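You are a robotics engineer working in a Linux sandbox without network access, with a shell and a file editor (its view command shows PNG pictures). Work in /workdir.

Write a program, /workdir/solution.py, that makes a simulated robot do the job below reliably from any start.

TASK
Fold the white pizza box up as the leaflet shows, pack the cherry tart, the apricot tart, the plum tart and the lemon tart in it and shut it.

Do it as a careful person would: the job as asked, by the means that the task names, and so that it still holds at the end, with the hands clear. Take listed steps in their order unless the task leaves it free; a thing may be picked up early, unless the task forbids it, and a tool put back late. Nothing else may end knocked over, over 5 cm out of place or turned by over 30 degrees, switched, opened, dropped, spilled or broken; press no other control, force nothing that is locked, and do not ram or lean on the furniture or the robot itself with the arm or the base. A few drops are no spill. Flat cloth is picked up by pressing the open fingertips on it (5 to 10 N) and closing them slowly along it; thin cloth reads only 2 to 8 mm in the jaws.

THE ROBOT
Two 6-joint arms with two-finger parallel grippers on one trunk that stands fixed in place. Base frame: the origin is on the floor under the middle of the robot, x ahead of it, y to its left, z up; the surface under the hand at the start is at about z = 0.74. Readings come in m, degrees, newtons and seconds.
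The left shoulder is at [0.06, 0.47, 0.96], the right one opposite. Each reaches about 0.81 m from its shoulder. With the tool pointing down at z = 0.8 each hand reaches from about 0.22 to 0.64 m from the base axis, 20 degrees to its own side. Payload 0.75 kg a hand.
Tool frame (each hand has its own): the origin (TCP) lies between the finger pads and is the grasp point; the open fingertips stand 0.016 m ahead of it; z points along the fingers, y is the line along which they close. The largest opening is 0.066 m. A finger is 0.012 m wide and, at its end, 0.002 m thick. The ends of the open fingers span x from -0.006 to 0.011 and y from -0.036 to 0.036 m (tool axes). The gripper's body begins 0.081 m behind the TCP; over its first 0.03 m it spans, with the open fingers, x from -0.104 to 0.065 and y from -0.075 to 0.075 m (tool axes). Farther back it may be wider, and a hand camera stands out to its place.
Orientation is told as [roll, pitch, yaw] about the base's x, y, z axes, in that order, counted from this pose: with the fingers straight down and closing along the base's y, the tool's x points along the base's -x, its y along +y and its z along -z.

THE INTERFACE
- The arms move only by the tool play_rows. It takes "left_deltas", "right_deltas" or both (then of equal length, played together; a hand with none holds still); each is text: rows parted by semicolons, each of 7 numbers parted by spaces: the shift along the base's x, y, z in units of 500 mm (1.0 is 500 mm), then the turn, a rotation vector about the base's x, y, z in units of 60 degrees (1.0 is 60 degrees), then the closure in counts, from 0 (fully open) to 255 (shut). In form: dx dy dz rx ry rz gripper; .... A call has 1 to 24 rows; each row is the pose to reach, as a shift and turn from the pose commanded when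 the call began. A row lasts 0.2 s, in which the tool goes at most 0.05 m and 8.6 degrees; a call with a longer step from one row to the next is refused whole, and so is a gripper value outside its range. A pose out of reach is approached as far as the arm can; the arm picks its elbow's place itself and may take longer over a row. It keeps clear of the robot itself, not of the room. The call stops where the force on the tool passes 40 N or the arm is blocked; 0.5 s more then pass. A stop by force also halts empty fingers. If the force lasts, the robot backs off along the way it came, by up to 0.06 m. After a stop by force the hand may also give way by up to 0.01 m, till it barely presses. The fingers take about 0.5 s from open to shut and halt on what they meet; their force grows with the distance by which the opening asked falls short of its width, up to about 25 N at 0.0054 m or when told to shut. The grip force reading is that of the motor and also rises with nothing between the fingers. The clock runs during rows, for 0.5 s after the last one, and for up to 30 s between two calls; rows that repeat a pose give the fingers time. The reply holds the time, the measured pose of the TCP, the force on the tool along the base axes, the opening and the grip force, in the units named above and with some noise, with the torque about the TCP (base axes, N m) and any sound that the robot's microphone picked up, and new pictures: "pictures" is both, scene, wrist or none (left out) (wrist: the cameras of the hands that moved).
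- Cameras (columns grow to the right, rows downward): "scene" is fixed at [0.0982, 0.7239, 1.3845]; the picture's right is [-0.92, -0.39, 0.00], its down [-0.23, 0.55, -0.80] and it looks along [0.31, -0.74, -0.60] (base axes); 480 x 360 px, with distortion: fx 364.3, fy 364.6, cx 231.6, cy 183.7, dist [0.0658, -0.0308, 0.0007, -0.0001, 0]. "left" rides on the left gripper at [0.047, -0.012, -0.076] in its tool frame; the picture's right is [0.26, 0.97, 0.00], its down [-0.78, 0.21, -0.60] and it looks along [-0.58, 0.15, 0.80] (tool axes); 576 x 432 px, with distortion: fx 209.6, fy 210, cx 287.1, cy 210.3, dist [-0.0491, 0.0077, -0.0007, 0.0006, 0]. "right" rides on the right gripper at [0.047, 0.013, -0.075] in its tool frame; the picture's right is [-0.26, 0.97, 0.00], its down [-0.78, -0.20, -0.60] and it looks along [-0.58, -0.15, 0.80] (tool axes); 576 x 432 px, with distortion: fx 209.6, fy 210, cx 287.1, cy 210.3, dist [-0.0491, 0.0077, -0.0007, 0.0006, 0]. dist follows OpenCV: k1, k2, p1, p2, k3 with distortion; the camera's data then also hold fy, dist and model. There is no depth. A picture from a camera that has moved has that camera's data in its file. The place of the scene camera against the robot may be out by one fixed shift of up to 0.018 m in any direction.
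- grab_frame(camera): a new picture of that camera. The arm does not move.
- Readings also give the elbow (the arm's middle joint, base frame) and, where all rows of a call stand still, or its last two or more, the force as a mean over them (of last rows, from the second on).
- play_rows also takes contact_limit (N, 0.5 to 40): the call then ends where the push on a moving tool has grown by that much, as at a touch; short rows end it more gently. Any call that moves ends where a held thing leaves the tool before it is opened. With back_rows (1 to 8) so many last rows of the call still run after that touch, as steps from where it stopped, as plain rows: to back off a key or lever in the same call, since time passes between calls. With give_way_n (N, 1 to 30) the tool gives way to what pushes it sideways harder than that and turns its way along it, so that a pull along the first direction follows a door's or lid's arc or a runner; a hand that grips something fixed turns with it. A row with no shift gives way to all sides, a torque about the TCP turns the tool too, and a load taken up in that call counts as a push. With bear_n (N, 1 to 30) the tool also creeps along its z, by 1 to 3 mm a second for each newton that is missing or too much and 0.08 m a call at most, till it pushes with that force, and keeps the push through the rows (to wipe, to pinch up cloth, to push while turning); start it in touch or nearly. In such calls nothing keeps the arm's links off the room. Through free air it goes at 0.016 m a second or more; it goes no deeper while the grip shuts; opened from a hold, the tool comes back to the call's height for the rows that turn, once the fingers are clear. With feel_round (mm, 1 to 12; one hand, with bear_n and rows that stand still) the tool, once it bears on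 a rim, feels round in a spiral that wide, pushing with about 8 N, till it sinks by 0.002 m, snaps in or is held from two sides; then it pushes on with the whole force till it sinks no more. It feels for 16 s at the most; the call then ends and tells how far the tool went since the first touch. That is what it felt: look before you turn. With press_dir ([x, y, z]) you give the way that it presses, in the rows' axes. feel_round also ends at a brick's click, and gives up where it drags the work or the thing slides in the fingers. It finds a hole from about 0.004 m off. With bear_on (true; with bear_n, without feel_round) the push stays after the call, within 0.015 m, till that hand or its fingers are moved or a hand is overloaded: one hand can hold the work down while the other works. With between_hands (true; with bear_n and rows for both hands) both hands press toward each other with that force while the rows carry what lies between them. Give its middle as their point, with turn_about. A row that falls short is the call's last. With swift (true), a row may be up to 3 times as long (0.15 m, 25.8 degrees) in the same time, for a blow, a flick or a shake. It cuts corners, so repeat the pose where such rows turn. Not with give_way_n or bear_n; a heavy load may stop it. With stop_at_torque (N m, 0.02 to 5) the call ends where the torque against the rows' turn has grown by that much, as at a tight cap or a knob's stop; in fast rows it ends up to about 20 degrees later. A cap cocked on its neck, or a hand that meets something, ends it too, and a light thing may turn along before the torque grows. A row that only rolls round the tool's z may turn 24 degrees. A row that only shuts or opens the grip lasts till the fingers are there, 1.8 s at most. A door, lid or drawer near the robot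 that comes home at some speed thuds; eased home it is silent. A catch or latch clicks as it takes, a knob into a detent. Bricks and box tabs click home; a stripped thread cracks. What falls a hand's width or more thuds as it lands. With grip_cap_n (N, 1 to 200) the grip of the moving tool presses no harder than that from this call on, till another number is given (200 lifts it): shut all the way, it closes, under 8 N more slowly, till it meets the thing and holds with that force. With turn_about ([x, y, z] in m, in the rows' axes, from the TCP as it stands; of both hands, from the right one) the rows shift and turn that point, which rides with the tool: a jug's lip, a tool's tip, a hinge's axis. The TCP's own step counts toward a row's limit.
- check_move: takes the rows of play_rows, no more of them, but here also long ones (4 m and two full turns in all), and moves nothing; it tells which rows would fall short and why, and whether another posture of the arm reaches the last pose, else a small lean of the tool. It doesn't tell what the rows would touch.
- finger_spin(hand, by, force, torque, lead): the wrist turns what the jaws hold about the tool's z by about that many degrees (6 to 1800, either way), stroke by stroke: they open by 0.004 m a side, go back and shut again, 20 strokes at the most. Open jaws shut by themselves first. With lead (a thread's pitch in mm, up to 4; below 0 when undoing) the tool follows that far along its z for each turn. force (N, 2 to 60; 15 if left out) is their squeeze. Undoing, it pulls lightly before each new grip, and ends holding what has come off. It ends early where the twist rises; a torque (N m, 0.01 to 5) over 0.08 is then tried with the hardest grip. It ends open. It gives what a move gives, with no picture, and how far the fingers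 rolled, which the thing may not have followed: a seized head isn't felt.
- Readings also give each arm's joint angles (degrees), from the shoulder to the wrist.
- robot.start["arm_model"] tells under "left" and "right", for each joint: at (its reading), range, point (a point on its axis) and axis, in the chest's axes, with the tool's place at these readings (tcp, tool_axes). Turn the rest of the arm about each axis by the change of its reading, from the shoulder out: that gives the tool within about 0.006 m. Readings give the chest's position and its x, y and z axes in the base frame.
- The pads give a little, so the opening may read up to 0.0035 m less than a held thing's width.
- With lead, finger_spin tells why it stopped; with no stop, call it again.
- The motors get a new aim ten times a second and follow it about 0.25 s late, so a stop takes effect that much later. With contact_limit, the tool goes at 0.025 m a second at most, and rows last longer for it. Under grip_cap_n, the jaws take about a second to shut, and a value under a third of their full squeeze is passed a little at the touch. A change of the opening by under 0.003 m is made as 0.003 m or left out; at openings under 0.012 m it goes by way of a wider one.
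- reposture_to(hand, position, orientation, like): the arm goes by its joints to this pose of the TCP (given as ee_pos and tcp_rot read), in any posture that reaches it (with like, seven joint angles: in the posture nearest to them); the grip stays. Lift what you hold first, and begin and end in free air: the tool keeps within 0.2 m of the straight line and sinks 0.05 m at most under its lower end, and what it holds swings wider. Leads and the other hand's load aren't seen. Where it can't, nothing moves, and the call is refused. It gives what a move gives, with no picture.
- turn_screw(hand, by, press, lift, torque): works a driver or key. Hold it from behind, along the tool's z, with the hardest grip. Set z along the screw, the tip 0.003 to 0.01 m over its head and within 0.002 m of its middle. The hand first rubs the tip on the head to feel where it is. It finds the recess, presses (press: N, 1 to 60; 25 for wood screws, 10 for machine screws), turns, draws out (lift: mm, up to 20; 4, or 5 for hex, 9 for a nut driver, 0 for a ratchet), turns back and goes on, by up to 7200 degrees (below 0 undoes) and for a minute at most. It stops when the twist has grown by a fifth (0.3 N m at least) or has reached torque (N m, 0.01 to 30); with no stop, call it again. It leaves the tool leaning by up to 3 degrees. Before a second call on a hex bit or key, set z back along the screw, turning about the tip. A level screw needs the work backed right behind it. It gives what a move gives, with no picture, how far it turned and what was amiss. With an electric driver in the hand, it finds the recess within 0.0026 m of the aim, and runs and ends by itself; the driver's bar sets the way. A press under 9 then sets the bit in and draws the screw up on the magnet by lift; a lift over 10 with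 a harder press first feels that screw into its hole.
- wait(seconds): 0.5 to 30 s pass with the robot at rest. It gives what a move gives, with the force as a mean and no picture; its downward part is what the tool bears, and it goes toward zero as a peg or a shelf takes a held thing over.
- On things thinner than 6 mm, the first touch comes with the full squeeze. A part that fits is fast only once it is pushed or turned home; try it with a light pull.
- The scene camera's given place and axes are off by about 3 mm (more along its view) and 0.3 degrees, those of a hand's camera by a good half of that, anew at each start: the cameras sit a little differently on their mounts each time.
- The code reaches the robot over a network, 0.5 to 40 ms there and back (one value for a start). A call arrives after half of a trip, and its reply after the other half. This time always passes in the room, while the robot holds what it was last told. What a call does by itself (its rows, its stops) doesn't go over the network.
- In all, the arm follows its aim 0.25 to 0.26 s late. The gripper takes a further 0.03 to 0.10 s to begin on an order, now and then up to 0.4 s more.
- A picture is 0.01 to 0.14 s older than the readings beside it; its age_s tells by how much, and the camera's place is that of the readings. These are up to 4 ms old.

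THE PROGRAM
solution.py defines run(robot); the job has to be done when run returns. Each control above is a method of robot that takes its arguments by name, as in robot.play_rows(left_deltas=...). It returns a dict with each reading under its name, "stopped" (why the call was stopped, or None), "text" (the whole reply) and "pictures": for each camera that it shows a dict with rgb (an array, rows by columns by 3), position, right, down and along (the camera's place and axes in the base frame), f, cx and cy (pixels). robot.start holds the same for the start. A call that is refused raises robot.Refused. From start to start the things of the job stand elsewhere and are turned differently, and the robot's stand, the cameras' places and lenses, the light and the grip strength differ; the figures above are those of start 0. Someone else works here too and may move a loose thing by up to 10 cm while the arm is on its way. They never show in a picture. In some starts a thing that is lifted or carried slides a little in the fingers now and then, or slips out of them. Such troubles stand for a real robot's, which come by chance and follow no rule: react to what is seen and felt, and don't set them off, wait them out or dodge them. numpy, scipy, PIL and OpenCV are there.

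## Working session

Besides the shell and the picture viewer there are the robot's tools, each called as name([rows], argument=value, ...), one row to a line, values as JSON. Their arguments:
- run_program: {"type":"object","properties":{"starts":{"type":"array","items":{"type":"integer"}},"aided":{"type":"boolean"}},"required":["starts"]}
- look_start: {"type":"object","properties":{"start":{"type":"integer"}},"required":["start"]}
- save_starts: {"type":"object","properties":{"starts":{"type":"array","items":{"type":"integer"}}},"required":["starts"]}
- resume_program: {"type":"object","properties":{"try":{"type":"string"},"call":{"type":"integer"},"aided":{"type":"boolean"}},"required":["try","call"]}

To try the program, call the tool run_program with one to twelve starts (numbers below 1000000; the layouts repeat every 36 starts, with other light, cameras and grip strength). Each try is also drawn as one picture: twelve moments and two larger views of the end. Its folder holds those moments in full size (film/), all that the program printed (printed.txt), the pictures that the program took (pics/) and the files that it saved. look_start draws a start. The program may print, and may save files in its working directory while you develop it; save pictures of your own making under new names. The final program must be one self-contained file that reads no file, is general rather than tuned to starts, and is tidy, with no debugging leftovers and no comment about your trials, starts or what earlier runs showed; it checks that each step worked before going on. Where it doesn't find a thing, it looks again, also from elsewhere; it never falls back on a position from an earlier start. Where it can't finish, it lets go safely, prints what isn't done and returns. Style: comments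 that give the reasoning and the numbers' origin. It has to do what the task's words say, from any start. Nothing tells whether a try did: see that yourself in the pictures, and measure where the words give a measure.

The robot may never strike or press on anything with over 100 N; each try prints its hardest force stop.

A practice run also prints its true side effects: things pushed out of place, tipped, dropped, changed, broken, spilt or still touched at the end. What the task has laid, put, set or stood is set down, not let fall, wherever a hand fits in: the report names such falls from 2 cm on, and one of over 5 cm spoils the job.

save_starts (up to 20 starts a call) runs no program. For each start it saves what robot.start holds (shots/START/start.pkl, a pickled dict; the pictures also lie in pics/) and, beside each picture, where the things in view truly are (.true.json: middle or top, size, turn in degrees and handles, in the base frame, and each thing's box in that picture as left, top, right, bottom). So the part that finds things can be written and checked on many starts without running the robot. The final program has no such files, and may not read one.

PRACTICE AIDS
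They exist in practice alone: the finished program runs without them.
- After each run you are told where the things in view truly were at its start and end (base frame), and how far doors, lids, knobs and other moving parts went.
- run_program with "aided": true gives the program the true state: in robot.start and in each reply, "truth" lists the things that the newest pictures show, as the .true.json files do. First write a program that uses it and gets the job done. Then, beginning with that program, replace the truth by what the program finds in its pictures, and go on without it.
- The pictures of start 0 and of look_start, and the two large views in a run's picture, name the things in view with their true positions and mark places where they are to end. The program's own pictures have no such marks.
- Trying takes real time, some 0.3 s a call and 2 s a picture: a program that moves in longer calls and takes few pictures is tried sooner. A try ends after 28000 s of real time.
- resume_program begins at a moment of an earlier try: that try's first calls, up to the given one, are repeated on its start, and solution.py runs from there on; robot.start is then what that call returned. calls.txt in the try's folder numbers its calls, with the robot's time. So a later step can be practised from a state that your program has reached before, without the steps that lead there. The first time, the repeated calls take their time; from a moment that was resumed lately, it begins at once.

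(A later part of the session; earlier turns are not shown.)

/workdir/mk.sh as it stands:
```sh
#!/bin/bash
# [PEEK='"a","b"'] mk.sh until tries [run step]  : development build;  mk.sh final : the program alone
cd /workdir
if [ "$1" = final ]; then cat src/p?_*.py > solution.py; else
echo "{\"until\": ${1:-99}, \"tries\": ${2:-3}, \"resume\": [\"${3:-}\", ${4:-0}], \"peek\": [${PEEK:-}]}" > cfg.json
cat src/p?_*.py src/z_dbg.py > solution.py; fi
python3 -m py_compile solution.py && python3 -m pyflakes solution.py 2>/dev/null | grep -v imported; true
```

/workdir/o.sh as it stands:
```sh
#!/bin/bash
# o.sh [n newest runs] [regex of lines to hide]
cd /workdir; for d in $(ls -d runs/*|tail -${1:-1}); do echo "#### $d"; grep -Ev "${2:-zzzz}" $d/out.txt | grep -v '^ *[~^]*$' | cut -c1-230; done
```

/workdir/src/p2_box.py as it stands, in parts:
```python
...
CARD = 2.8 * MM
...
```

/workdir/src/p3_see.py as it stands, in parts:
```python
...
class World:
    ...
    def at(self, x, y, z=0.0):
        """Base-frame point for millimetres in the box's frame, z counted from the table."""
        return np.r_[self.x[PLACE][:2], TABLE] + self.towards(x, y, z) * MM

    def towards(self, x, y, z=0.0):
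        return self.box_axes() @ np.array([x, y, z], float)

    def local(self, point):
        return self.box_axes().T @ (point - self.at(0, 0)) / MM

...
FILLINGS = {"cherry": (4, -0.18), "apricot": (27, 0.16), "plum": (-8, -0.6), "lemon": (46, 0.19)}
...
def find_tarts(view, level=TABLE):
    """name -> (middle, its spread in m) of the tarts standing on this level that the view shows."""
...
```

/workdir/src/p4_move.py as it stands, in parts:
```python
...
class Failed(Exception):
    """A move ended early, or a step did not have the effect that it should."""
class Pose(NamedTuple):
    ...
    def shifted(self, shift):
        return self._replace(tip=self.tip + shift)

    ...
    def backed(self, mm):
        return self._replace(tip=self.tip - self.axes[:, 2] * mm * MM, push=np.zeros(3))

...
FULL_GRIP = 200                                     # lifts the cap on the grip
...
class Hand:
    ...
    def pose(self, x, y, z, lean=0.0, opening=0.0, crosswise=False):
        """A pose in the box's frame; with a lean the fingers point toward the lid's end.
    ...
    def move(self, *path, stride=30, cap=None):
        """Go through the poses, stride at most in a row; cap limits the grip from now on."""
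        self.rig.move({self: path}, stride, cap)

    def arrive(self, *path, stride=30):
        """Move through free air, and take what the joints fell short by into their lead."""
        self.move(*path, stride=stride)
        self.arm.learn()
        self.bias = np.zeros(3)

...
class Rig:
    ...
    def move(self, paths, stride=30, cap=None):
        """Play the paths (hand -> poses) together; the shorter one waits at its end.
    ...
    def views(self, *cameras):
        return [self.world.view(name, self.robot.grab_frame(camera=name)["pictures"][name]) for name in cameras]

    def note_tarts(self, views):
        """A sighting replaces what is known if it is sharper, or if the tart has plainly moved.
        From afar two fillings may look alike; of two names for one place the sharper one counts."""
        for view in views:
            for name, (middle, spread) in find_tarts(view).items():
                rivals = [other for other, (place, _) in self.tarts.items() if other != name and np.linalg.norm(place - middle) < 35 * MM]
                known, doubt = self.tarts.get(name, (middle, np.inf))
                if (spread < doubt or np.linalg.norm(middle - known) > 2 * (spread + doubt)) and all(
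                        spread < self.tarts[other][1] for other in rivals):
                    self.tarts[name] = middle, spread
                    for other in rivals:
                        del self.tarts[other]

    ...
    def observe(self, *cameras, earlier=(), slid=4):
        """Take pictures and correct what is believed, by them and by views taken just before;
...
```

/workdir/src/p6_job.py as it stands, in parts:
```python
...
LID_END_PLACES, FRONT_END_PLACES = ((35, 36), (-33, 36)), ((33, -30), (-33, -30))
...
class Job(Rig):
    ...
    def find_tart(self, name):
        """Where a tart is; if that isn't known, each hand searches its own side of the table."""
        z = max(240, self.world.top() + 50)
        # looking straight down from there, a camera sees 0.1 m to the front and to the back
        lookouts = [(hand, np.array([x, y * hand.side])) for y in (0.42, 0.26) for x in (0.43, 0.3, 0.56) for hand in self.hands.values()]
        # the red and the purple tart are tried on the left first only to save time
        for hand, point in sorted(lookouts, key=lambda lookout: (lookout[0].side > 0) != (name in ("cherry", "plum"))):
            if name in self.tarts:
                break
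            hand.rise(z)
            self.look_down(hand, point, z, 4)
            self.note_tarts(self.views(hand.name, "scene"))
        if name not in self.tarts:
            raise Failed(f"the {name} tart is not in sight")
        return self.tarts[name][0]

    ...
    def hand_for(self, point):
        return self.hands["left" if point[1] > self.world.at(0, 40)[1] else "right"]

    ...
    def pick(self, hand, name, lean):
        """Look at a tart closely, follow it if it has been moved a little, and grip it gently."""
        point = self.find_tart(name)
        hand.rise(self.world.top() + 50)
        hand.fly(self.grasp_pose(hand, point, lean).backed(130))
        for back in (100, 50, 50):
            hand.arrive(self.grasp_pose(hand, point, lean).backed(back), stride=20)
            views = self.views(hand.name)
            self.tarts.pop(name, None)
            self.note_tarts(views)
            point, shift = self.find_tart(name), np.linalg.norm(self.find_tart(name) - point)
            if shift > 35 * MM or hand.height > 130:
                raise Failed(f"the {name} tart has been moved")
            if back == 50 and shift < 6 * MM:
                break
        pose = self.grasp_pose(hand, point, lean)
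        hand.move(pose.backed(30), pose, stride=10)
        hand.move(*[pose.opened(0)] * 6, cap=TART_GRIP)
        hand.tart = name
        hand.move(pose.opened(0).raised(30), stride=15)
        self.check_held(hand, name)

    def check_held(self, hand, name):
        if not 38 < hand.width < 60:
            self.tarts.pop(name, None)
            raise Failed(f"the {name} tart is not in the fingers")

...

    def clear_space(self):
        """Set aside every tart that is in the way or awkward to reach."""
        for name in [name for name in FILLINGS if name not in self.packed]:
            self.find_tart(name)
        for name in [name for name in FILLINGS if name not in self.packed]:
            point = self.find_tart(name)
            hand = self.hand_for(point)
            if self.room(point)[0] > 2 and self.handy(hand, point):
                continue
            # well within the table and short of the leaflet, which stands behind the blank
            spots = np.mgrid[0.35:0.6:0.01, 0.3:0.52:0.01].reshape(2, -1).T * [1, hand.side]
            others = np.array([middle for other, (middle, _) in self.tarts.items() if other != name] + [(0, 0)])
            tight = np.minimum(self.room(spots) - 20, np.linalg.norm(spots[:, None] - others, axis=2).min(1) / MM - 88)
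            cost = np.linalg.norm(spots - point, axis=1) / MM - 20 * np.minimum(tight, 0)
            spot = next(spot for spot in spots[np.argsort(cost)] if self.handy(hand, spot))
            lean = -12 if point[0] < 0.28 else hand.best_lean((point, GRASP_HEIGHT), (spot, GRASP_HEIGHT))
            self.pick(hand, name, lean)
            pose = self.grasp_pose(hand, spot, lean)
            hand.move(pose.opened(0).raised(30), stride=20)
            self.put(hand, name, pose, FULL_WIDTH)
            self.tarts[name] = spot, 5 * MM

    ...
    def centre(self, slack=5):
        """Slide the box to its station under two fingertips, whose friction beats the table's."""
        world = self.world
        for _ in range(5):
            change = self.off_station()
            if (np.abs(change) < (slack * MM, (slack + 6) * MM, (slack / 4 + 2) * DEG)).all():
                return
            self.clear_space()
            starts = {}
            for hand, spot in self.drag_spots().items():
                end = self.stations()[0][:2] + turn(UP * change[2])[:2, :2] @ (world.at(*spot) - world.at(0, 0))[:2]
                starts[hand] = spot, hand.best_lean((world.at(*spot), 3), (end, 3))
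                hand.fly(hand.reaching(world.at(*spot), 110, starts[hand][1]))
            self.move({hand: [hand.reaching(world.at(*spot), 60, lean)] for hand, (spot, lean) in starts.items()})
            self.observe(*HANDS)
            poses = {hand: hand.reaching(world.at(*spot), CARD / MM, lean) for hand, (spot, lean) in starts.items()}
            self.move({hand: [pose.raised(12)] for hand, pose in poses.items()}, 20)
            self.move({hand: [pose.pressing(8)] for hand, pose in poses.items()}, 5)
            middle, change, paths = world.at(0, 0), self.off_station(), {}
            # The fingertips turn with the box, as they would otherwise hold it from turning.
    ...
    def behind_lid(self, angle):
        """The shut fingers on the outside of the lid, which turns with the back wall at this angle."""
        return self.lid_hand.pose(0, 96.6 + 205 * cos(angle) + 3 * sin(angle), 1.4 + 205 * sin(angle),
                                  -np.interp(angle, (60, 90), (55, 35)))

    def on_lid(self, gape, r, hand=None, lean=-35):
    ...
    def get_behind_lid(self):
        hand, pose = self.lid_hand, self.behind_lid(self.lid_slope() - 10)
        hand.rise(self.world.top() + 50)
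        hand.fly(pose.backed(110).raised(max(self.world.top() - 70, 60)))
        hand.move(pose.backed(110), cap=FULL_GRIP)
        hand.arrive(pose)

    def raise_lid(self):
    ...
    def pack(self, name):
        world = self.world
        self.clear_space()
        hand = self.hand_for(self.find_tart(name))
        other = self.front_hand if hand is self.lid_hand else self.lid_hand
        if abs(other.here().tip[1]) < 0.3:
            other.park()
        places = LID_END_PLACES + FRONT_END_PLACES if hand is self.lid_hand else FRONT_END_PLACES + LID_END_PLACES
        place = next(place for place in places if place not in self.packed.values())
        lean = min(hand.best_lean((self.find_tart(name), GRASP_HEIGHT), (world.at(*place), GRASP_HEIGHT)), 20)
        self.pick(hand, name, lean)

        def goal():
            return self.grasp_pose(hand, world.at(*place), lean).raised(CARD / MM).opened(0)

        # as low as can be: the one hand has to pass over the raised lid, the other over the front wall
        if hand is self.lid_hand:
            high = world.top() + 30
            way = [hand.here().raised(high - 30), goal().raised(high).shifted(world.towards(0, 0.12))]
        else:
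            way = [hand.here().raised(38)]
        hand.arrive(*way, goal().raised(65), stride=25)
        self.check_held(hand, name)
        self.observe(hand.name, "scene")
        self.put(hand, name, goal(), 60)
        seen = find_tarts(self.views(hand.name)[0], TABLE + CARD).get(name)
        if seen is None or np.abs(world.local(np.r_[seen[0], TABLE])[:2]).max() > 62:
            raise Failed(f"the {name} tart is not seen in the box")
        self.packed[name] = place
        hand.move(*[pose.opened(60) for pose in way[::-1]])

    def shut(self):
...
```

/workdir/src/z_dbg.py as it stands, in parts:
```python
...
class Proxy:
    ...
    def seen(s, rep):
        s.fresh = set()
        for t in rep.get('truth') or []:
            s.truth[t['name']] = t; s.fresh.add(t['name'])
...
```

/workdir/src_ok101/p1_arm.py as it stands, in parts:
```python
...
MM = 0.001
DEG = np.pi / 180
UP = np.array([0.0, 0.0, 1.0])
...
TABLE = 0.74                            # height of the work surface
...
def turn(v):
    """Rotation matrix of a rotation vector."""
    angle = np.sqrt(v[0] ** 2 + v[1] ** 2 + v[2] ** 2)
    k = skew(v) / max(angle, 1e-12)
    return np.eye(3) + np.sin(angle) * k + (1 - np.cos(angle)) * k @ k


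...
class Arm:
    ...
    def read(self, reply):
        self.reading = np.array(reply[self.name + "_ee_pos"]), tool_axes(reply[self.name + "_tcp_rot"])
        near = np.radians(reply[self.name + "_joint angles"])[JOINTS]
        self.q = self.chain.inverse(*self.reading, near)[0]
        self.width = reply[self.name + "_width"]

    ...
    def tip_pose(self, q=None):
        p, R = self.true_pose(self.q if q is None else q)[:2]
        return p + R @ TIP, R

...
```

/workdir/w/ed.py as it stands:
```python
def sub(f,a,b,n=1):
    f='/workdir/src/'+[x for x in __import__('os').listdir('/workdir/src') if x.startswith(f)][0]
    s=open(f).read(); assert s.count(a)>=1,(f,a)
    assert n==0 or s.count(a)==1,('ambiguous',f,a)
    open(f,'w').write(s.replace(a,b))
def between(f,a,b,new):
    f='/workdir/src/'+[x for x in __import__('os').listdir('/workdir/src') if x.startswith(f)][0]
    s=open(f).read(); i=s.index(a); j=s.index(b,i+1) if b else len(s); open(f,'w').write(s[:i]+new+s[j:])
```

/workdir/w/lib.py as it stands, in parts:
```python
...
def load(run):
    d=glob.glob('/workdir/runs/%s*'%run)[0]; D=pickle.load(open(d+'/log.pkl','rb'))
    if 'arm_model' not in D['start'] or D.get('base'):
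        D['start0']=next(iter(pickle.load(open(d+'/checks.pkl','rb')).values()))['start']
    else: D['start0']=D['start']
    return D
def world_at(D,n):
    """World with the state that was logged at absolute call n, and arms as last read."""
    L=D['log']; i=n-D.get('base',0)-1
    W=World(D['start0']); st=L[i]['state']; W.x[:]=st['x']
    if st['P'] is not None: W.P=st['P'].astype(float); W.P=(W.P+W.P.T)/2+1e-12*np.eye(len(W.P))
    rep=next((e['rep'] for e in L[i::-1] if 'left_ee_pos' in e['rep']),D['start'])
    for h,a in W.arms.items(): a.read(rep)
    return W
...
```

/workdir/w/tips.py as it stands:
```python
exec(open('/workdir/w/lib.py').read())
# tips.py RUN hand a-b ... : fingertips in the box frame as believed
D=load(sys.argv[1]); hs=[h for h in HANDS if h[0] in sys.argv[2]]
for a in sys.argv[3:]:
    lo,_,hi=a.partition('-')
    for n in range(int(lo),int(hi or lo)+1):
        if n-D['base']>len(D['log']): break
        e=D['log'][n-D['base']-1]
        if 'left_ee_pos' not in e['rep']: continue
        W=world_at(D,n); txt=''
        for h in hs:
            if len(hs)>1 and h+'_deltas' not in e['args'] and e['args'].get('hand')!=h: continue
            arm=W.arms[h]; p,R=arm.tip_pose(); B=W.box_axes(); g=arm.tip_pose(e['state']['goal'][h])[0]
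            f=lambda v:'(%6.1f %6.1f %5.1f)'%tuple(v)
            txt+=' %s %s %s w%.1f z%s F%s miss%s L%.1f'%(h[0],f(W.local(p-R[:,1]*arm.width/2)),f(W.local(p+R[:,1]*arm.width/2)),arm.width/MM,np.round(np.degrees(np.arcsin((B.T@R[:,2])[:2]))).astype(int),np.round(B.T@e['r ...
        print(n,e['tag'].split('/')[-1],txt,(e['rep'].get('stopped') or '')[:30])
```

run_program(starts=[10], aided=true)

```text
start 10: the program ran to its end; ended at 1124 s after 666 calls; force stops 0; side effects: none; picture: runs/103_start10/film.png
truly, at the start (base frame, m): white pizza box middle [0.432, -0.053, 0.741], turned 10.0 degrees; cherry tart middle [0.443, 0.393, 0.751], turned 131.0 degrees; white pizza box inside top [0.432, -0.051, 0.743], turned 10.0 degrees; apricot tart middle [0.433, -0.47, 0.751], turned 135.0 degrees; plum tart middle [0.68, 0.244, 0.751], turned -71.0 degrees; lemon tart middle [0.567, -0.39, 0.751], turned -132.0 degrees; white pizza box left back ear middle [0.297, 0.045, 0.741], turned to 0.0 degrees (shut 90.0, open 0.0); white pizza box back wall middle [0.411, 0.066, 0.741], turned to -0.0 degrees (shut 90.0, open 0.0); white pizza box left lid wing middle [0.286, 0.164, 0.741], turned to 0.0 degrees (shut 90.0, open 0.0); white pizza box lid middle [0.39, 0.18, 0.741], turned to 0.0 degrees (shut 90.0, open 0.0); white pizza box left front ear middle [0.34, -0.194, 0.741], turned to -0.0 degrees (shut 90.0, open 0.0); white pizza box left side middle [0.318, -0.073, 0.741], turned to 0.0 degrees (shut 90.0, open 0.0); white pizza box front wall middle [0.454, -0.172, 0.741], turned to -0.0 degrees (shut 90.0, open 0.0); white pizza box wall top middle [0.458, -0.199, 0.741], turned to -0.0 degrees (shut 90.0, open 0.0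); white pizza box right back ear middle [0.524, 0.086, 0.741], turned to 0.0 degrees (shut 90.0, open 0.0); white pizza box right lid wing middle [0.494, 0.201, 0.741], turned to 0.0 degrees (shut 90.0, open 0.0)
truly, at the end (base frame, m): white pizza box inside top [0.414, -0.049, 0.743], turned -4.0 degrees; white pizza box wall top middle [0.407, -0.144, 0.79], turned to 83.2 degrees (shut 90.0, open 0.0); white pizza box front wall middle [0.407, -0.147, 0.766], turned to 89.4 degrees (shut 90.0, open 0.0); white pizza box inner wall middle [0.407, -0.14, 0.767], turned to 95.9 degrees (shut 90.0, open 0.0); white pizza box lid middle [0.415, -0.045, 0.786], turned to 93.5 degrees (shut 90.0, open 0.0)
truly, parts that move: white pizza box left back ear turns from 90 (shut) to 0 (open) degrees: 0 at the start, -8.6 to 161.5 on the way, 89.5 at the end; white pizza box back wall turns from 90 (shut) to 0 (open) degrees: -0 at the start, -0.4 to 90.5 on the way, 88.6 at the end; white pizza box left lid wing turns from 90 (shut) to 0 (open) degrees: 0 at the start, 0 to 159.5 on the way, 90.2 at the end; white pizza box lid turns from 90 (shut) to 0 (open) degrees: 0 at the start, -1.4 to 93.5 on the way, 93.5 at the end; white pizza box left front ear turns from 90 (shut) to 0 (open) degrees: -0 at the start, -8.4 to 150.3 on the way, 89.6 at the end; white pizza box left side turns from 90 (shut) to 0 (open) degrees: 0 at the start, 0 to 140.6 on the way, 89.5 at the end; white pizza box front wall turns from 90 (shut) to 0 (open) degrees: -0 at the start, -0.2 to 90.7 on the way, 89.4 at the end; white pizza box wall top turns from 90 (shut) to 0 (open) degrees: -0 at the start, -0.3 to 109.1 on the way, 83.2 at the end
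```

```bash
cd /workdir && ./o.sh 2 'q(0.9|1.0).* play 0.[0-3].$' | cut -c1-170
```

```text
#### runs/102_start5
== STEP 0 finding the blank call 0 t0 real 0 level 0.0 0.0
0    srl q0.48 box 255 128 215.3 err -83.3 137.5 -179.7 play 0.05
== STEP 1 learning how the arms stand call 0 t0 real 2 level 0.0 0.0
7   calibrate/observe slr q0.73 box 342 -7 35.2 err 3.5 1.5 0.2 play 0.11
7   calibrate/observe slr q0.73 box 341 -7 35.2 err 3.4 1.6 0.2 play 0.11
7   calibrate/observe slr q0.74 box 341 -7 35.2 err 3.0 1.9 0.2 play 0.11
7   calibrate/observe slr q0.73 box 342 -8 35.3 err 3.8 1.4 0.3 play 0.11
7   calibrate/observe slr q0.73 box 342 -7 35.3 err 3.7 2.0 0.3 play 0.10
7   calibrate/observe slr q0.74 box 341 -8 35.2 err 3.1 1.4 0.2 play 0.12
   tips left True [ 0.1 -0.6  0.1] -> [-1.5  1.3 -0.8]
   tips right True [-0.6 -0.2 -0.1] -> [ 0.9  0.5 -0. ]
== STEP 2 placing the blank call 10 t12 real 11 level 0.0 0.0
60   centre/observe lr q0.89 box 342 -7 35.3 err 4.4 2.0 0.3 play 0.03
== STEP 3 raising the sides call 80 t115 real 73 level 0.0 0.0
94 STOPPED ['set_to', 'bite'] stopped in row 3 (right hand): the held thing left the tool; the commanded pose is now the measured one
== STEP 4 raising the sides call 155 t257 real 159 level 0.0 0.0
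181 STOPPED ['set_to', 'bite'] stopped in row 4 (right hand): the held thing left the tool; the commanded pose is now the measured one
While raising the sides: the box has slid from its station.
== STEP 5 folding the back ears in call 295 t485 real 293 level 0.0 0.3
== STEP 6 folding the front ears in call 312 t514 real 312 level 0.0 0.3
== STEP 7 folding and locking the front wall call 329 t544 real 331 level 0.0 0.3
383 STOPPED ['fold_front', 'roll_over'] stopped in row 4 (right hand): the held thing left the tool; the commanded pose is now the measured one
388 STOPPED ['fold_front', 'roll_over'] stopped in row 4 (right hand): the held thing left the tool; the commanded pose is now the measured one
404 TEXT ['fold_front', 'press_home'] heard: click, click
== STEP 8 folding the lid's wings call 406 t680 real 457 level 0.0 0.4
== STEP 9 folding the lid's wings call 518 t875 real 614 level -0.5 0.4
== STEP 10 folding the lid's flap call 587 t1005 real 699 level -0.5 0.4
== STEP 11 setting the back ears square call 635 t1092 real 755 level -0.6 0.4
== STEP 12 raising the back wall and the lid call 652 t1120 real 776 level -0.6 0.4
== STEP 13 packing the cherry tart call 670 t1159 real 804 level -0.6 0.4
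== STEP 14 packing the apricot tart call 689 t1195 real 825 level -0.6 0.4
== STEP 15 packing the plum tart call 705 t1219 real 840 level -0.6 0.4
== STEP 16 packing the lemon tart call 722 t1249 real 858 level -0.6 0.4
== STEP 17 shutting the lid call 739 t1277 real 876 level -0.6 0.4
DONE 769 pics 159 real 912 {'front': 89, 'top': 84, 'inner': 95, 'back': 88, 'lid': 95, 'flap': 85, 'side-': 90, 'fe-': 90, 'be-': 89, 'wing-': 88, 'side+': 90, 'fe+': 90
#### runs/103_start10
== STEP 0 finding the blank call 0 t0 real 0 level 0.0 0.0
0    srl q0.43 box 397 106 191.9 err -34.7 159.3 -178.1 play 0.12
== STEP 1 learning how the arms stand call 0 t0 real 2 level 0.0 0.0
   tips left True [-0.6  0.5  0.2] -> [-1.4  2.2  0.9]
   tips right True [-0.3  0.5 -0.3] -> [1.  0.9 1.4]
== STEP 2 placing the blank call 10 t10 real 10 level 0.0 0.0
== STEP 3 raising the sides call 73 t86 real 66 level 0.0 0.0
== STEP 4 raising the sides call 132 t192 real 133 level 0.0 0.0
== STEP 5 folding the back ears in call 218 t340 real 224 level 0.0 1.1
== STEP 6 folding the front ears in call 235 t369 real 245 level 0.0 1.1
== STEP 7 folding and locking the front wall call 253 t400 real 266 level 0.0 1.1
306 STOPPED ['fold_front', 'roll_over'] stopped in row 6 (right hand): the held thing left the tool; the commanded pose is now the measured one
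309 STOPPED ['fold_front', 'roll_over'] stopped in row 3 (right hand): the held thing left the tool; the commanded pose is now the measured one
311 STOPPED ['fold_front', 'roll_over'] stopped in row 1 (right hand): the held thing left the tool; the commanded pose is now the measured one
328 TEXT ['fold_front', 'press_home'] heard: click, click
== STEP 8 folding the lid's wings call 330 t533 real 370 level 0.0 1.8
== STEP 9 folding the lid's wings call 412 t674 real 471 level -0.3 1.8
== STEP 10 folding the lid's flap call 492 t823 real 569 level 0.7 1.8
== STEP 11 setting the back ears square call 528 t887 real 615 level 0.3 1.8
== STEP 12 raising the back wall and the lid call 545 t915 real 637 level 0.3 1.8
== STEP 13 packing the cherry tart call 563 t953 real 667 level 0.3 1.8
== STEP 14 packing the apricot tart call 582 t986 real 687 level 0.3 1.8
== STEP 15 packing the plum tart call 598 t1012 real 703 level 0.3 1.8
== STEP 16 packing the lemon tart call 615 t1042 real 722 level 0.3 1.8
== STEP 17 shutting the lid call 632 t1070 real 738 level 0.3 1.8
DONE 662 pics 143 real 771 {'front': 89, 'top': 83, 'inner': 96, 'back': 89, 'lid': 94, 'flap': 86, 'side-': 90, 'fe-': 90, 'be-': 90, 'wing-': 90, 'side+': 90, 'fe+': 90
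```

```bash
cd /workdir && cat > w/bites.py <<'E'
exec(open('/workdir/w/lib.py').read())
import re as _re
# bites.py RUN... : the widths through each bite, and what it left
for run in sys.argv[1:]:
    D=load(run); L=D['log']; out=open(glob.glob('/workdir/runs/%s*/out.txt'%run)[0]).read().split('\n')
    M={}
    for l in out:
        m=_re.match(r'(\d+) +measure/observe.* box (\S+) (\S+) \S+ err \S+ \S+ \S+ (.*)play',l)
        if m: M[int(m[1])]=(int(m[2]),int(m[3]),m[4])
    i=0
    while i<len(L):
        if L[i]['tag']=='bite/seat':
            j=i
            while j<len(L) and L[j]['tag'] in('bite/seat','set_to/bite'): j+=1
            h='left' if 'left_deltas' in L[i]['args'] else 'right'; n=D['base']+i+1
            a=M[max(k for k in M if k<n)]; b=M[min([k for k in M if k>n] or [max(M)])]
            W=world_at(D,n+3); arm=W.arms[h]; p,R=arm.tip_pose(); z=sorted(W.local(p+s*R[:,1]*arm.width/2)[2]-L[i+3]['state']['level'][h] for s in (-1,1))
            print(run,n,h[0],'z %.1f %.1f'%tuple(z),'w',' '.join('%.1f'%(e['rep'][h+'_width']/MM) for e in L[i+2:j][:7]),'| f',' '.join('%.0f'%e['rep'][h+'_finger_force'] for e in L[i+2:j][:6]),'| slid %d %d'%(b[0]-a[0],b[1]-a[1]),b[2].split()[-1:] )
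            i=j
        i+=1
E
python3 w/bites.py 101 102 103
```

```text
101 99 l z 0.2 2.2 w 46.5 46.3 45.5 45.2 45.2 44.5 58.0 | f 0 0 9 13 16 16 | slid -2 -1 ['side+=19.1~1(20.1)']
101 114 l z 0.1 2.1 w 45.0 44.7 44.2 41.9 40.8 39.3 58.0 | f 1 0 9 10 10 11 | slid 0 -2 ['side+=37.5~1(37.6)']
101 170 l z 0.4 2.5 w 47.8 47.8 47.6 46.0 45.5 44.2 58.0 | f 5 5 10 10 15 16 | slid 1 0 ['side-=22.5~1(22.9)']
101 185 l z 0.8 2.7 w 44.7 44.7 44.2 42.9 40.3 38.2 58.0 | f 2 2 8 8 10 12 | slid 3 -2 ['side-=39.1~1(39.3)']
101 263 l z 0.9 2.8 w 46.5 46.5 46.3 45.8 43.7 42.9 57.5 | f 2 2 10 11 14 15 | slid -1 -1 ['inner=9.8~1(13.2)']
101 278 l z 0.4 2.5 w 45.8 45.8 45.5 42.6 41.9 41.1 58.0 | f 2 3 9 11 14 15 | slid 1 0 ['inner=20.2~1(23.0)']
101 366 r z 0.5 2.4 w 38.7 38.7 38.5 38.0 37.2 0.0 | f 2 3 9 12 14 28 | slid -29 -4 ['wing+=17.7~1(17.2)']
101 381 r z -0.2 1.9 w 36.9 36.9 36.1 35.6 35.4 34.1 49.9 | f 1 2 10 10 10 12 | slid -1 1 ['wing+=34.9~1(35.1)']
101 448 r z 0.6 2.7 w 39.3 39.0 39.0 38.5 37.7 37.4 49.9 | f 4 3 9 12 15 17 | slid 2 3 ['wing-=22.6~1(23.6)']
101 463 r z 1.0 2.9 w 37.2 37.2 36.7 35.6 34.6 31.5 49.9 | f 2 2 10 10 10 12 | slid 2 2 ['wing-=39.4~1(39.2)']
101 528 r z 0.7 2.8 w 38.5 38.5 38.2 38.0 37.4 36.4 50.2 | f 3 3 9 11 15 16 | slid 1 3 ['flap=24.3~1(24.9)']
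101 543 r z 0.5 2.5 w 35.9 35.6 35.1 32.5 32.2 29.9 49.9 | f 3 3 9 10 10 12 | slid 2 1 ['flap=43.6~1(41.9)']
102 87 r z 0.0 2.3 w 46.7 46.4 46.1 45.8 45.2 0.0 0.0 | f 2 1 9 12 14 25 | slid 3 -1 ['side+=4.5~1(4.4)']
102 103 r z 0.0 2.3 w 46.4 46.1 45.8 45.5 45.2 44.1 57.7 | f 1 0 9 13 16 16 | slid -1 1 ['side+=22.8~1(23.3)']
102 118 r z 0.3 2.4 w 43.8 43.5 42.9 40.3 40.0 38.6 58.0 | f 1 0 9 10 10 11 | slid 0 0 ['side+=37.3~1(37.9)']
102 174 r z 0.4 2.3 w 46.7 45.8 46.1 46.1 45.5 15.7 0.0 | f 0 31 10 10 15 0 | slid -3 1 ['side-=5.9~1(5.2)']
102 190 r z 0.0 2.2 w 46.1 46.1 45.8 45.5 45.2 44.1 57.7 | f 2 2 9 12 15 16 | slid 6 3 ['side-=27.5~1(27.5)']
102 205 r z 0.8 2.8 w 42.6 42.0 38.0 31.6 | f 4 2 8 9 | slid 7 4 ['side-=28.1~1(28.9)']
102 218 r z 0.8 2.5 w 42.6 42.6 29.9 | f 2 2 8 | slid 9 3 ['side-=28.5~1(28.5)']
102 230 r z 0.8 2.8 w 41.8 41.8 41.5 38.9 37.7 34.5 57.7 | f 1 0 10 7 10 11 | slid 2 2 ['side-=43.0~0(43.5)']
102 336 r z 0.6 2.6 w 46.4 46.4 46.4 45.8 44.9 42.9 57.7 | f 5 4 9 12 13 16 | slid 0 1 ['inner=10.6~1(13.5)']
102 426 l z 1.1 3.1 w 38.9 38.9 38.6 38.0 4.9 | f 3 3 9 12 0 | slid -1 -1 ['wing+=1.6~1(1.3)']
102 440 l z -0.3 2.1 w 38.3 38.3 38.0 37.4 37.1 0.0 | f 2 2 9 12 16 25 | slid 1 0 ['wing+=8.1~1(7.7)']
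102 455 l z -0.6 1.8 w 37.7 37.7 37.1 37.1 36.8 35.7 50.5 | f 0 1 9 12 16 16 | slid -3 0 ['wing+=27.3~1(28.9)']
102 470 l z -0.3 1.9 w 35.4 35.4 34.8 31.3 30.7 28.4 50.8 | f 1 0 9 10 10 11 | slid -2 0 ['wing+=42.2~1(42.4)']
102 524 l z 0.3 2.3 w 38.3 38.3 38.0 37.7 37.4 36.0 49.9 | f 2 1 9 12 16 16 | slid 4 -2 ['wing-=22.9~1(23.7)']
102 539 l z 0.8 2.8 w 36.5 36.5 36.0 35.1 33.3 31.3 49.9 | f 0 0 9 10 10 13 | slid 3 -3 ['wing-=38.8~1(38.7)']
102 593 l z 0.6 2.6 w 39.7 39.4 39.4 38.9 37.7 36.0 49.6 | f 6 6 9 12 13 16 | slid 2 -2 ['flap=24.2~1(24.6)']
102 608 l z 0.6 2.5 w 35.4 35.4 33.9 32.8 32.5 30.7 49.6 | f 0 0 10 10 10 10 | slid 2 -2 ['flap=41.6~1(40.1)']
103 80 r z 0.1 2.1 w 46.4 46.4 46.1 46.1 45.4 43.9 58.0 | f 1 0 9 12 14 17 | slid 0 1 ['side+=20.3~1(20.6)']
103 95 r z 0.0 2.1 w 43.9 43.9 42.5 41.4 40.7 39.6 58.0 | f 0 0 9 12 10 11 | slid -2 1 ['side+=37.4~1(37.3)']
103 151 r z -0.6 1.3 w 46.1 45.7 45.4 45.0 45.0 0.0 | f 1 0 10 12 15 17 | slid -3 -1 ['side-=6.0~1(5.6)']
103 166 r z -1.2 1.0 w 46.1 46.1 45.0 45.0 44.6 43.6 58.3 | f 0 1 9 11 16 19 | slid 3 2 ['side-=25.6~1(26.1)']
103 181 r z -0.9 0.9 w 42.8 42.8 40.0 39.6 39.2 36.7 57.6 | f 0 0 8 11 9 11 | slid 2 1 ['side-=41.1~0(41.1)']
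103 259 r z 0.6 2.6 w 47.2 47.2 47.2 46.4 43.6 43.2 58.0 | f 4 4 9 11 14 18 | slid 0 1 ['inner=10.2~1(13.0)']
103 349 l z 0.3 2.2 w 38.9 38.9 38.5 38.2 37.4 36.7 50.0 | f 3 2 8 11 14 16 | slid -4 0 ['wing+=21.7~1(23.5)']
103 364 l z 0.1 2.1 w 37.4 37.4 37.1 33.1 32.8 31.3 49.7 | f 3 2 9 10 12 11 | slid 0 -1 ['wing+=36.4~1(38.1)']
103 418 l z 0.2 2.3 w 38.2 38.2 37.8 37.4 37.4 36.7 50.8 | f 0 0 9 12 15 16 | slid 2 -2 ['wing-=24.7~1(25.2)']
103 433 l z 0.7 2.7 w 36.7 36.7 36.4 35.3 32.4 30.2 50.0 | f 5 4 9 11 10 11 | slid 2 -3 ['wing-=40.9~1(40.6)']
103 498 l z 0.6 2.6 w 39.6 39.6 39.2 38.9 37.4 36.7 50.0 | f 5 6 10 11 14 16 | slid 1 -2 ['be+=77.6~2(73.5)']
103 513 l z 1.2 3.0 w 36.0 36.0 35.3 33.5 32.8 29.9 50.0 | f 1 0 9 11 10 11 | slid 2 -2 ['be+=77.6~2(73.4)']
```

```bash
cd /workdir; ls w/*.png | head -30; ls *.png 2>/dev/null | head
```

```text
w/a.png
w/b.png
w/f1.png
w/left.png
w/right.png
w/s0_left.png
w/s0_right.png
w/s0_scene.png
w/s14_scene.png
w/s18_scene.png
w/scenes0.png
w/scenes1.png
w/scenes2.png
w/t.png
```

```bash
cd /workdir && cat > w/tarts.py <<'E'
exec(open('/workdir/w/lib.py').read())
# tarts.py RUN... : true places of the tarts whenever they changed; grips on them
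for run in sys.argv[1:]:
    D=load(run); last={}
    for n,e in enumerate([{'rep':D['start'],'tag':'start','name':''}]+D['log'],D['base']):
        for t in e['rep'].get('truth') or []:
            if 'tart' in t['name']:
                c=np.array(t['centre'])/MM; k=t['name'][:3]
                if k not in last or np.linalg.norm(c-last[k])>3:
                    b=[x for x in e['rep']['truth'] if x['name']=='white pizza box']
                    loc='' if not b else str(np.round(turn(-UP*b[0]['yaw']*DEG)@(c-np.array(b[0]['centre'])/MM))[:2])
                    if c[2]<760 and k in last: print(run,n,e['tag'],k,np.round(last[k]),'->',np.round(c),loc, {q:t[q] for q in t if q in('tilt','size')})
                    if c[2]<760: last[k]=c
        if e['tag'].endswith(('/pick','/put')) and e['name']=='play_rows':
            h='left' if 'left_deltas' in e['args'] else 'right'
            if e['args'].get('grip_cap_n') or e['rep'].get('stopped'): print('    ',n,e['tag'],h[0],'w%.1f f%.1f'%(e['rep'][h+'_width']/MM,e['rep'][h+'_finger_force']),e['rep'].get('stopped') or '')
E
python3 w/tarts.py 101 102 103 | cut -c1-170
```

```text
     22 clear_space/pick l w45.5 f0.2 
101 26 clear_space/put che [402. 376. 751.] -> [442. 468. 751.] [  -8. -461.] {'size': [0.056, 0.056, 0.022], 'tilt': 0}
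     35 clear_space/pick r w46.8 f3.8 
101 39 clear_space/put apr [ 303. -550.  751.] -> [ 350. -522.  751.] [153. 521.] {'size': [0.056, 0.056, 0.022], 'tilt': 0}
     48 clear_space/pick l w46.3 f2.4 
101 52 clear_space/put plu [541. 276. 751.] -> [552. 308. 751.] [-107. -293.] {'size': [0.056, 0.056, 0.022], 'tilt': 0}
     61 clear_space/pick r w48.9 f2.0 
101 65 clear_space/put lem [ 259. -217.  751.] -> [ 350. -422.  751.] [146. 421.] {'size': [0.056, 0.056, 0.022], 'tilt': 0}
     605 pack/pick l w45.5 f1.2 
101 611 pack/put che [442. 468. 751.] -> [443.  72. 755.] [-32. -27.] {'size': [0.056, 0.056, 0.022], 'tilt': 0}
     621 pack/pick r w49.9 f1.5 
101 628 pack/put apr [ 350. -522.  751.] -> [449.   8. 754.] [-35.  37.] {'size': [0.056, 0.056, 0.022], 'tilt': 0}
     639 pack/pick l w49.4 f2.3 
101 645 pack/put plu [552. 308. 751.] -> [379.  68. 754.] [ 32. -27.] {'size': [0.056, 0.056, 0.022], 'tilt': 0}
     655 pack/pick r w48.9 f2.7 
101 662 pack/put lem [ 350. -422.  751.] -> [382.   3. 754.] [32. 38.] {'size': [0.056, 0.056, 0.022], 'tilt': 0}
101 684 <module>/shut che [443.  72. 755.] -> [442.  69. 754.] [-33. -28.] {'size': [0.056, 0.056, 0.022], 'tilt': 0}
101 684 <module>/shut apr [449.   8. 754.] -> [448.   4. 754.] [-35.  37.] {'size': [0.056, 0.056, 0.022], 'tilt': 0}
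101 684 <module>/shut plu [379.  68. 754.] -> [379.  64. 754.] [ 31. -27.] {'size': [0.056, 0.056, 0.022], 'tilt': 0}
101 684 <module>/shut lem [382.   3. 754.] -> [382.  -1. 754.] [31. 38.] {'size': [0.056, 0.056, 0.022], 'tilt': 0}
     22 clear_space/pick l w49.9 f2.1 
102 26 clear_space/put che [242. 395. 751.] -> [341. 521. 751.] [306. 432.] {'size': [0.056, 0.056, 0.022], 'tilt': 0}
     35 clear_space/pick r w46.1 f2.2 
102 39 clear_space/put apr [ 340. -297.  751.] -> [ 499. -320.  751.] [ -46. -347.] {'size': [0.056, 0.056, 0.022], 'tilt': 0}
     48 clear_space/pick r w48.7 f2.8 
102 52 clear_space/put lem [ 544. -215.  751.] -> [ 589. -300.  751.] [  39. -382.] {'size': [0.056, 0.056, 0.022], 'tilt': 0}
     679 pack/pick l w47.3 f3.8 
102 686 pack/put che [341. 521. 751.] -> [437. -14. 754.] [31. 36.] {'size': [0.056, 0.056, 0.022], 'tilt': 0}
     696 pack/pick r w49.3 f2.2 
102 702 pack/put apr [ 499. -320.  751.] -> [437. -82. 754.] [ 33. -32.] {'size': [0.056, 0.056, 0.022], 'tilt': 1}
     712 pack/pick l w49.9 f2.4 
102 719 pack/put plu [381. 446. 751.] -> [373. -12. 754.] [-33.  36.] {'size': [0.056, 0.056, 0.022], 'tilt': 0}
     730 pack/pick r w48.7 f2.7 
102 736 pack/put lem [ 589. -300.  751.] -> [372. -78. 754.] [-32. -30.] {'size': [0.056, 0.056, 0.022], 'tilt': 0}
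102 759 <module>/shut apr [437. -82. 754.] -> [438. -85. 754.] [ 32. -32.] {'size': [0.056, 0.056, 0.022], 'tilt': 0}
102 759 <module>/shut lem [372. -78. 754.] -> [373. -81. 754.] [-33. -30.] {'size': [0.056, 0.056, 0.022], 'tilt': 0}
102 760 <module>/shut che [437. -14. 754.] -> [440. -17. 754.] [32. 37.] {'size': [0.056, 0.056, 0.022], 'tilt': 0}
     18 clear_space/pick l w47.2 f11.3 
103 22 clear_space/put plu [680. 244. 751.] -> [593. 360. 751.] [230. 379.] {'size': [0.056, 0.056, 0.022], 'tilt': 0}
103 556 raise_lid/get_behind_lid che [443. 393. 751.] -> [446. 379. 749.] [  2. 430.] {'size': [0.056, 0.056, 0.022], 'tilt': 0}
     572 pack/pick l w47.2 f2.5 
103 579 pack/put che [446. 379. 749.] -> [451. -16. 754.] [35. 36.] {'size': [0.056, 0.056, 0.022], 'tilt': 0}
     589 pack/pick r w46.8 f3.9 
103 595 pack/put apr [ 433. -470.  751.] -> [443. -83. 754.] [ 31. -31.] {'size': [0.056, 0.056, 0.022], 'tilt': 0}
     605 pack/pick l w49.3 f2.5 
103 612 pack/put plu [593. 360. 751.] -> [383.  -8. 754.] [-34.  40.] {'size': [0.056, 0.056, 0.022], 'tilt': 0}
     623 pack/pick r w48.6 f2.4 
103 629 pack/put lem [ 567. -390.  751.] -> [378. -78. 754.] [-34. -30.] {'size': [0.056, 0.056, 0.022], 'tilt': 0}
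```

```bash
cd /workdir && python3 w/tips.py 103 l 553-560 16-21; grep -E "^55[0-9] " runs/103*/out.txt | cut -c1-200; python3 - <<'E'
exec(open('/workdir/w/lib.py').read())
D=load('103')
for n in range(16,23):
    e=D['log'][n-1]; r=e['rep']
    if 'left_width' in r: print(n,e['tag'],r['left_width'],r['left_finger_force'])
for n in range(550,562):
    e=D['log'][n-1]
    for t in e['rep'].get('truth') or []:
        if 'cherry' in t['name']: print(n,e['name'],e['tag'],t['centre'],t.get('tilt'))
print(D['log'][555]['rep']['text'][:1500])
E
```

```text
554 fly  l (  -3.1  384.1 152.8) (  -3.1  397.8 133.3) w23.8 z[ -1 -55] F[ 0 -1  5] miss[ 82.2 133.1 -16.8] L0.3 
555 get_behind_lid  l (  -1.7  391.2  83.8) (  -1.7  391.2  83.8) w0.0 z[  0 -55] F[-5 -3 -2] miss[-1.7  0.2 -1.8] L0.3 
556 get_behind_lid  l (   4.2  304.0  28.8) (   4.2  304.0  28.8) w0.0 z[  1 -55] F[-1  2  4] miss[4.2 3.2 6.2] L0.3 
557 raise_lid  l (  -1.9   47.3 187.1) (  -1.9   47.3 187.1) w0.0 z[  0 -35] F[ 1 -1 -3] miss[-1.9 -1.8 -4.4] L0.3 
558 raise_lid  l (   0.1  352.6 148.9) (   0.1  352.6 148.9) w0.0 z[  0 -55] F[-6 -1  2] miss[ 0.1 -1.7  2.5] L0.3 
559 unhold  l (   0.3  352.6 148.9) (   0.3  352.6 148.9) w0.0 z[  0 -55] F[-6  0  2] miss[ 0.3 -1.8  2.6] L0.3 
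17 pick  l ( 281.3  218.3   6.9) ( 314.6  275.1   6.9) w65.9 z[ 27 -16] F[ 0 -1 -1] miss[-1.2  0.7 -2.1] L0.0 
18 pick  l ( 287.7  226.5   8.3) ( 311.5  267.3   8.3) w47.2 z[ 27 -16] F[-8  5  1] miss[ 0.6  0.9 -0.7] L0.0 
19 pick  l ( 285.8  226.3  34.8) ( 309.6  266.6  34.7) w46.8 z[ 27 -16] F[11 -6 -3] miss[-1.4  0.5 -4.2] L0.0 
20 clear_space  l ( 226.2  353.7  37.2) ( 243.5  397.2  37.1) w46.8 z[ 30 -11] F[10 -3 -4] miss[ 0.4 -1.1 -1.9] L0.0 
21 put  l ( 226.0  353.4  34.6) ( 243.5  396.8  34.5) w46.8 z[ 30 -12] F[-4  0 -1] miss[ 0.3 -1.4  0.5] L0.0 
553   raise_lid/observe lr q0.99 box 408 -52 -4.3 err -6.2 -1.5 -0.3 back=16.7~1(?0.0) play 0.14
17 clear_space/pick 0.0659 0.0
18 clear_space/pick 0.0472 11.3
19 clear_space/pick 0.0468 3.9
20 centre/clear_space 0.0468 4.7
21 clear_space/put 0.0468 4.1
22 clear_space/put 0.0468 4.4
550 play_rows <module>/raise_lid [0.443, 0.393, 0.751] 0
551 play_rows <module>/raise_lid [0.443, 0.393, 0.751] 0
552 grab_frame raise_lid/observe [0.443, 0.393, 0.751] 0
553 grab_frame raise_lid/observe [0.443, 0.393, 0.751] 0
554 reposture_to get_behind_lid/fly [0.443, 0.393, 0.751] 0
555 play_rows raise_lid/get_behind_lid [0.443, 0.393, 0.751] 0
556 play_rows raise_lid/get_behind_lid [0.446, 0.379, 0.749] 0
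557 play_rows <module>/raise_lid [0.446, 0.378, 0.751] 0
558 play_rows <module>/raise_lid [0.446, 0.378, 0.751] 0
559 play_rows raise_lid/unhold [0.446, 0.378, 0.751] 0
560 grab_frame raise_lid/observe [0.446, 0.378, 0.751] 0
561 grab_frame raise_lid/observe [0.446, 0.378, 0.751] 0
time: 935.9
left_ee_pos: [0.4537, 0.2697, 0.7827]
left_tcp_rot: [-57.2, 1.3, 0.8]
left_wrist_force: [-1.2, 2.1, 4.4]
left_moment: [0.76, -0.07, 0.01]
left_width: 0.0
left_finger_force: 24.1
left_joint angles: [4.7, 40.8, 0.0, 108.2, 75.2, 60.1, -52.2]
left_elbow: [0.2999, 0.4499, 1.148]
right_ee_pos: [0.4198, -0.0841, 0.7591]
right_tcp_rot: [26.0, 0.4, -4.7]
right_wrist_force: [0.3, 0.8, 9.3]
right_moment: [0.08, 0.04, 0.02]
right_width: 0.0
right_finger_force: 24.0
right_joint angles: [40.1, 41.8, 0.0, 91.4, 35.3, 33.1, 17.3]
right_elbow: [0.2471, -0.3121, 1.1439]
left joints allow a turn about the tool's z of: [120.0, -220.0]
chest position: [-0.0002, 0.0001, 0.9599]
chest axes: [[1.0, 0.0, 0.0002], [0.0, 1.0, 0.0], [-0.0002, 0.0, 1.0]]
```

```bash
cd /workdir && cat > w/e.py <<'E'
exec(open('w/ed.py').read())
sub('p6','''        """The shut fingers on the outside of the lid, which turns with the back wall at this angle."""
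        return''','''        """The shut fingers on the outside of the lid, which turns with the back wall at this angle.
        Under 12 degrees the gripper's body would come down to the height of a tart."""
        angle = max(angle, 12)
        return''')
sub('p6','''        hand.move(pose.backed(110), cap=FULL_GRIP)
        hand.arrive(pose)
''','''        hand.arrive(pose.backed(110), pose.shifted(self.world.towards(0, 45 * MM)))
        hand.move(pose, stride=15, cap=FULL_GRIP)
''')
sub('p6','''        """Set aside every tart that is in the way or awkward to reach."""
        for name in [name for name in FILLINGS if name not in self.packed]:
            self.find_tart(name)
''','''        """Set aside every tart that is in the way or awkward to reach."""
        for name in [name for name in FILLINGS if name not in self.packed]:
            self.note_packed(name, self.find_tart(name))
''')
sub('p6','''    def clear_space(self):''','''    def note_packed(self, name, point):
        """Count a tart as packed if it stands within the walls, whether set down or slipped there."""
        place = self.world.local(np.r_[point, TABLE])[:2]
        if self.world.locked and np.abs(place).max() < 66:
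            self.packed[name] = place

    def free_place(self, hand):
        """The first free place in the box, shifted as far as the tarts in it make needful."""
        def gaps(points):
            return np.linalg.norm(points[:, None] - [*self.packed.values(), (1000, 0)], axis=2).min(1)

        places = np.array(LID_END_PLACES + FRONT_END_PLACES if hand is self.lid_hand else FRONT_END_PLACES + LID_END_PLACES)
        place = places[np.minimum(gaps(places), 55).argmax()]
        grid = np.mgrid[-50:51, -46:53].reshape(2, -1).T
        return grid[np.argmin(np.linalg.norm(grid - place, axis=1) + 10 * np.maximum(63 - gaps(grid), 0))]

    def clear_space(self):''')
sub('p6','''        self.clear_space()
        hand = self.hand_for(self.find_tart(name))
''','''        self.clear_space()
        if name in self.packed:
            return
        hand = self.hand_for(self.find_tart(name))
''')
sub('p6','''        places = LID_END_PLACES + FRONT_END_PLACES if hand is self.lid_hand else FRONT_END_PLACES + LID_END_PLACES
        place = next(place for place in places if place not in self.packed.values())
''','''        place = self.free_place(hand)
''')
sub('p6','''        seen = find_tarts(self.views(hand.name)[0], TABLE + CARD).get(name)
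        if seen is None or np.abs(world.local(np.r_[seen[0], TABLE])[:2]).max() > 62:
            raise Failed(f"the {name} tart is not seen in the box")
        self.packed[name] = place
''','''        seen = find_tarts(self.views(hand.name)[0], TABLE + CARD)
        if name in seen:
            self.note_packed(name, seen[name][0])
        if name not in self.packed:
            raise Failed(f"the {name} tart is not seen in the box")
''')
sub('p6','''        hand.tart = name
        hand.move''','''        hand.tart = name
        del self.tarts[name]
        hand.move''')
E
python3 w/e.py; grep -n "tarts" src/p6_job.py
```

```text
12:# Places of the tarts in the box, far one first; the fingers go into the gaps between them
90:            if name in self.tarts:
94:            self.note_tarts(self.views(hand.name, "scene"))
95:        if name not in self.tarts:
97:        return self.tarts[name][0]
99:    # ---- handling tarts
119:            self.tarts.pop(name, None)
120:            self.note_tarts(views)
130:        del self.tarts[name]
136:            self.tarts.pop(name, None)
157:        """Gap (mm) between tarts at these points and the space that the box and the hands need,
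178:        """The first free place in the box, shifted as far as the tarts in it make needful."""
198:            others = np.array([middle for other, (middle, _) in self.tarts.items() if other != name] + [(0, 0)])
207:            self.tarts[name] = spot, 5 * MM
225:            starts = {}
228:                starts[hand] = spot, hand.best_lean((world.at(*spot), 3), (end, 3))
229:                hand.fly(hand.reaching(world.at(*spot), 110, starts[hand][1]))
230:            self.move({hand: [hand.reaching(world.at(*spot), 60, lean)] for hand, (spot, lean) in starts.items()})
232:            poses = {hand: hand.reaching(world.at(*spot), CARD / MM, lean) for hand, (spot, lean) in starts.items()}
381:        seen = find_tarts(self.views(hand.name)[0], TABLE + CARD)
445:        """The step, begun with the box at its station, the tarts clear and the idle hand parked."""
```

```bash
cd /workdir && cat > w/e.py <<'E'
exec(open('w/ed.py').read())
sub('p6','''        # the red and the purple tart are tried on the left first only to save time
        for hand, point in sorted(lookouts, key=lambda lookout: (lookout[0].side > 0) != (name in ("cherry", "plum"))):
''','''        # the red and the purple tart are tried on the left first only to save time
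        lookouts.sort(key=lambda lookout: (lookout[0].side > 0) != (name in ("cherry", "plum")))
        for hand, point in [(self.front_hand, self.world.at(0, -50))] * self.world.locked + lookouts:
''')
sub('p6','''        if not 38 < hand.width < 60:
            self.tarts.pop(name, None)
''','''        if not 38 < hand.width < 60:
''')
sub('p4','''            for name, (middle, spread) in find_tarts(view).items():
''','''            # a tart in the hand would be taken for one on the table beyond it
            for name, (middle, spread) in find_tarts(view).items() if not any(hand.tart for hand in self.hands.values()) else ():
''')
sub('p4','''        for view in views:
            # a tart in the hand would be taken for one on the table beyond it
            for name, (middle, spread) in find_tarts(view).items() if not any(hand.tart for hand in self.hands.values()) else ():
''','''        if any(hand.tart for hand in self.hands.values()):
            return                      # it would be taken for one on the table beyond it
        for view in views:
            for name, (middle, spread) in find_tarts(view).items():
''')
sub('p6','tries=5','tries=6')
E
python3 w/e.py; ./mk.sh 99 6; python3 w/mock.py 50 1 2>&1 | tail -3
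```

```text
   (7, 'unhold', 'l') [ 70.  51. 155.]
   (11, 'swing_ear', 'l') [ 68.  25. 169.]
   (15, 'pack', 'l') [ 47.  42. 411.]
```

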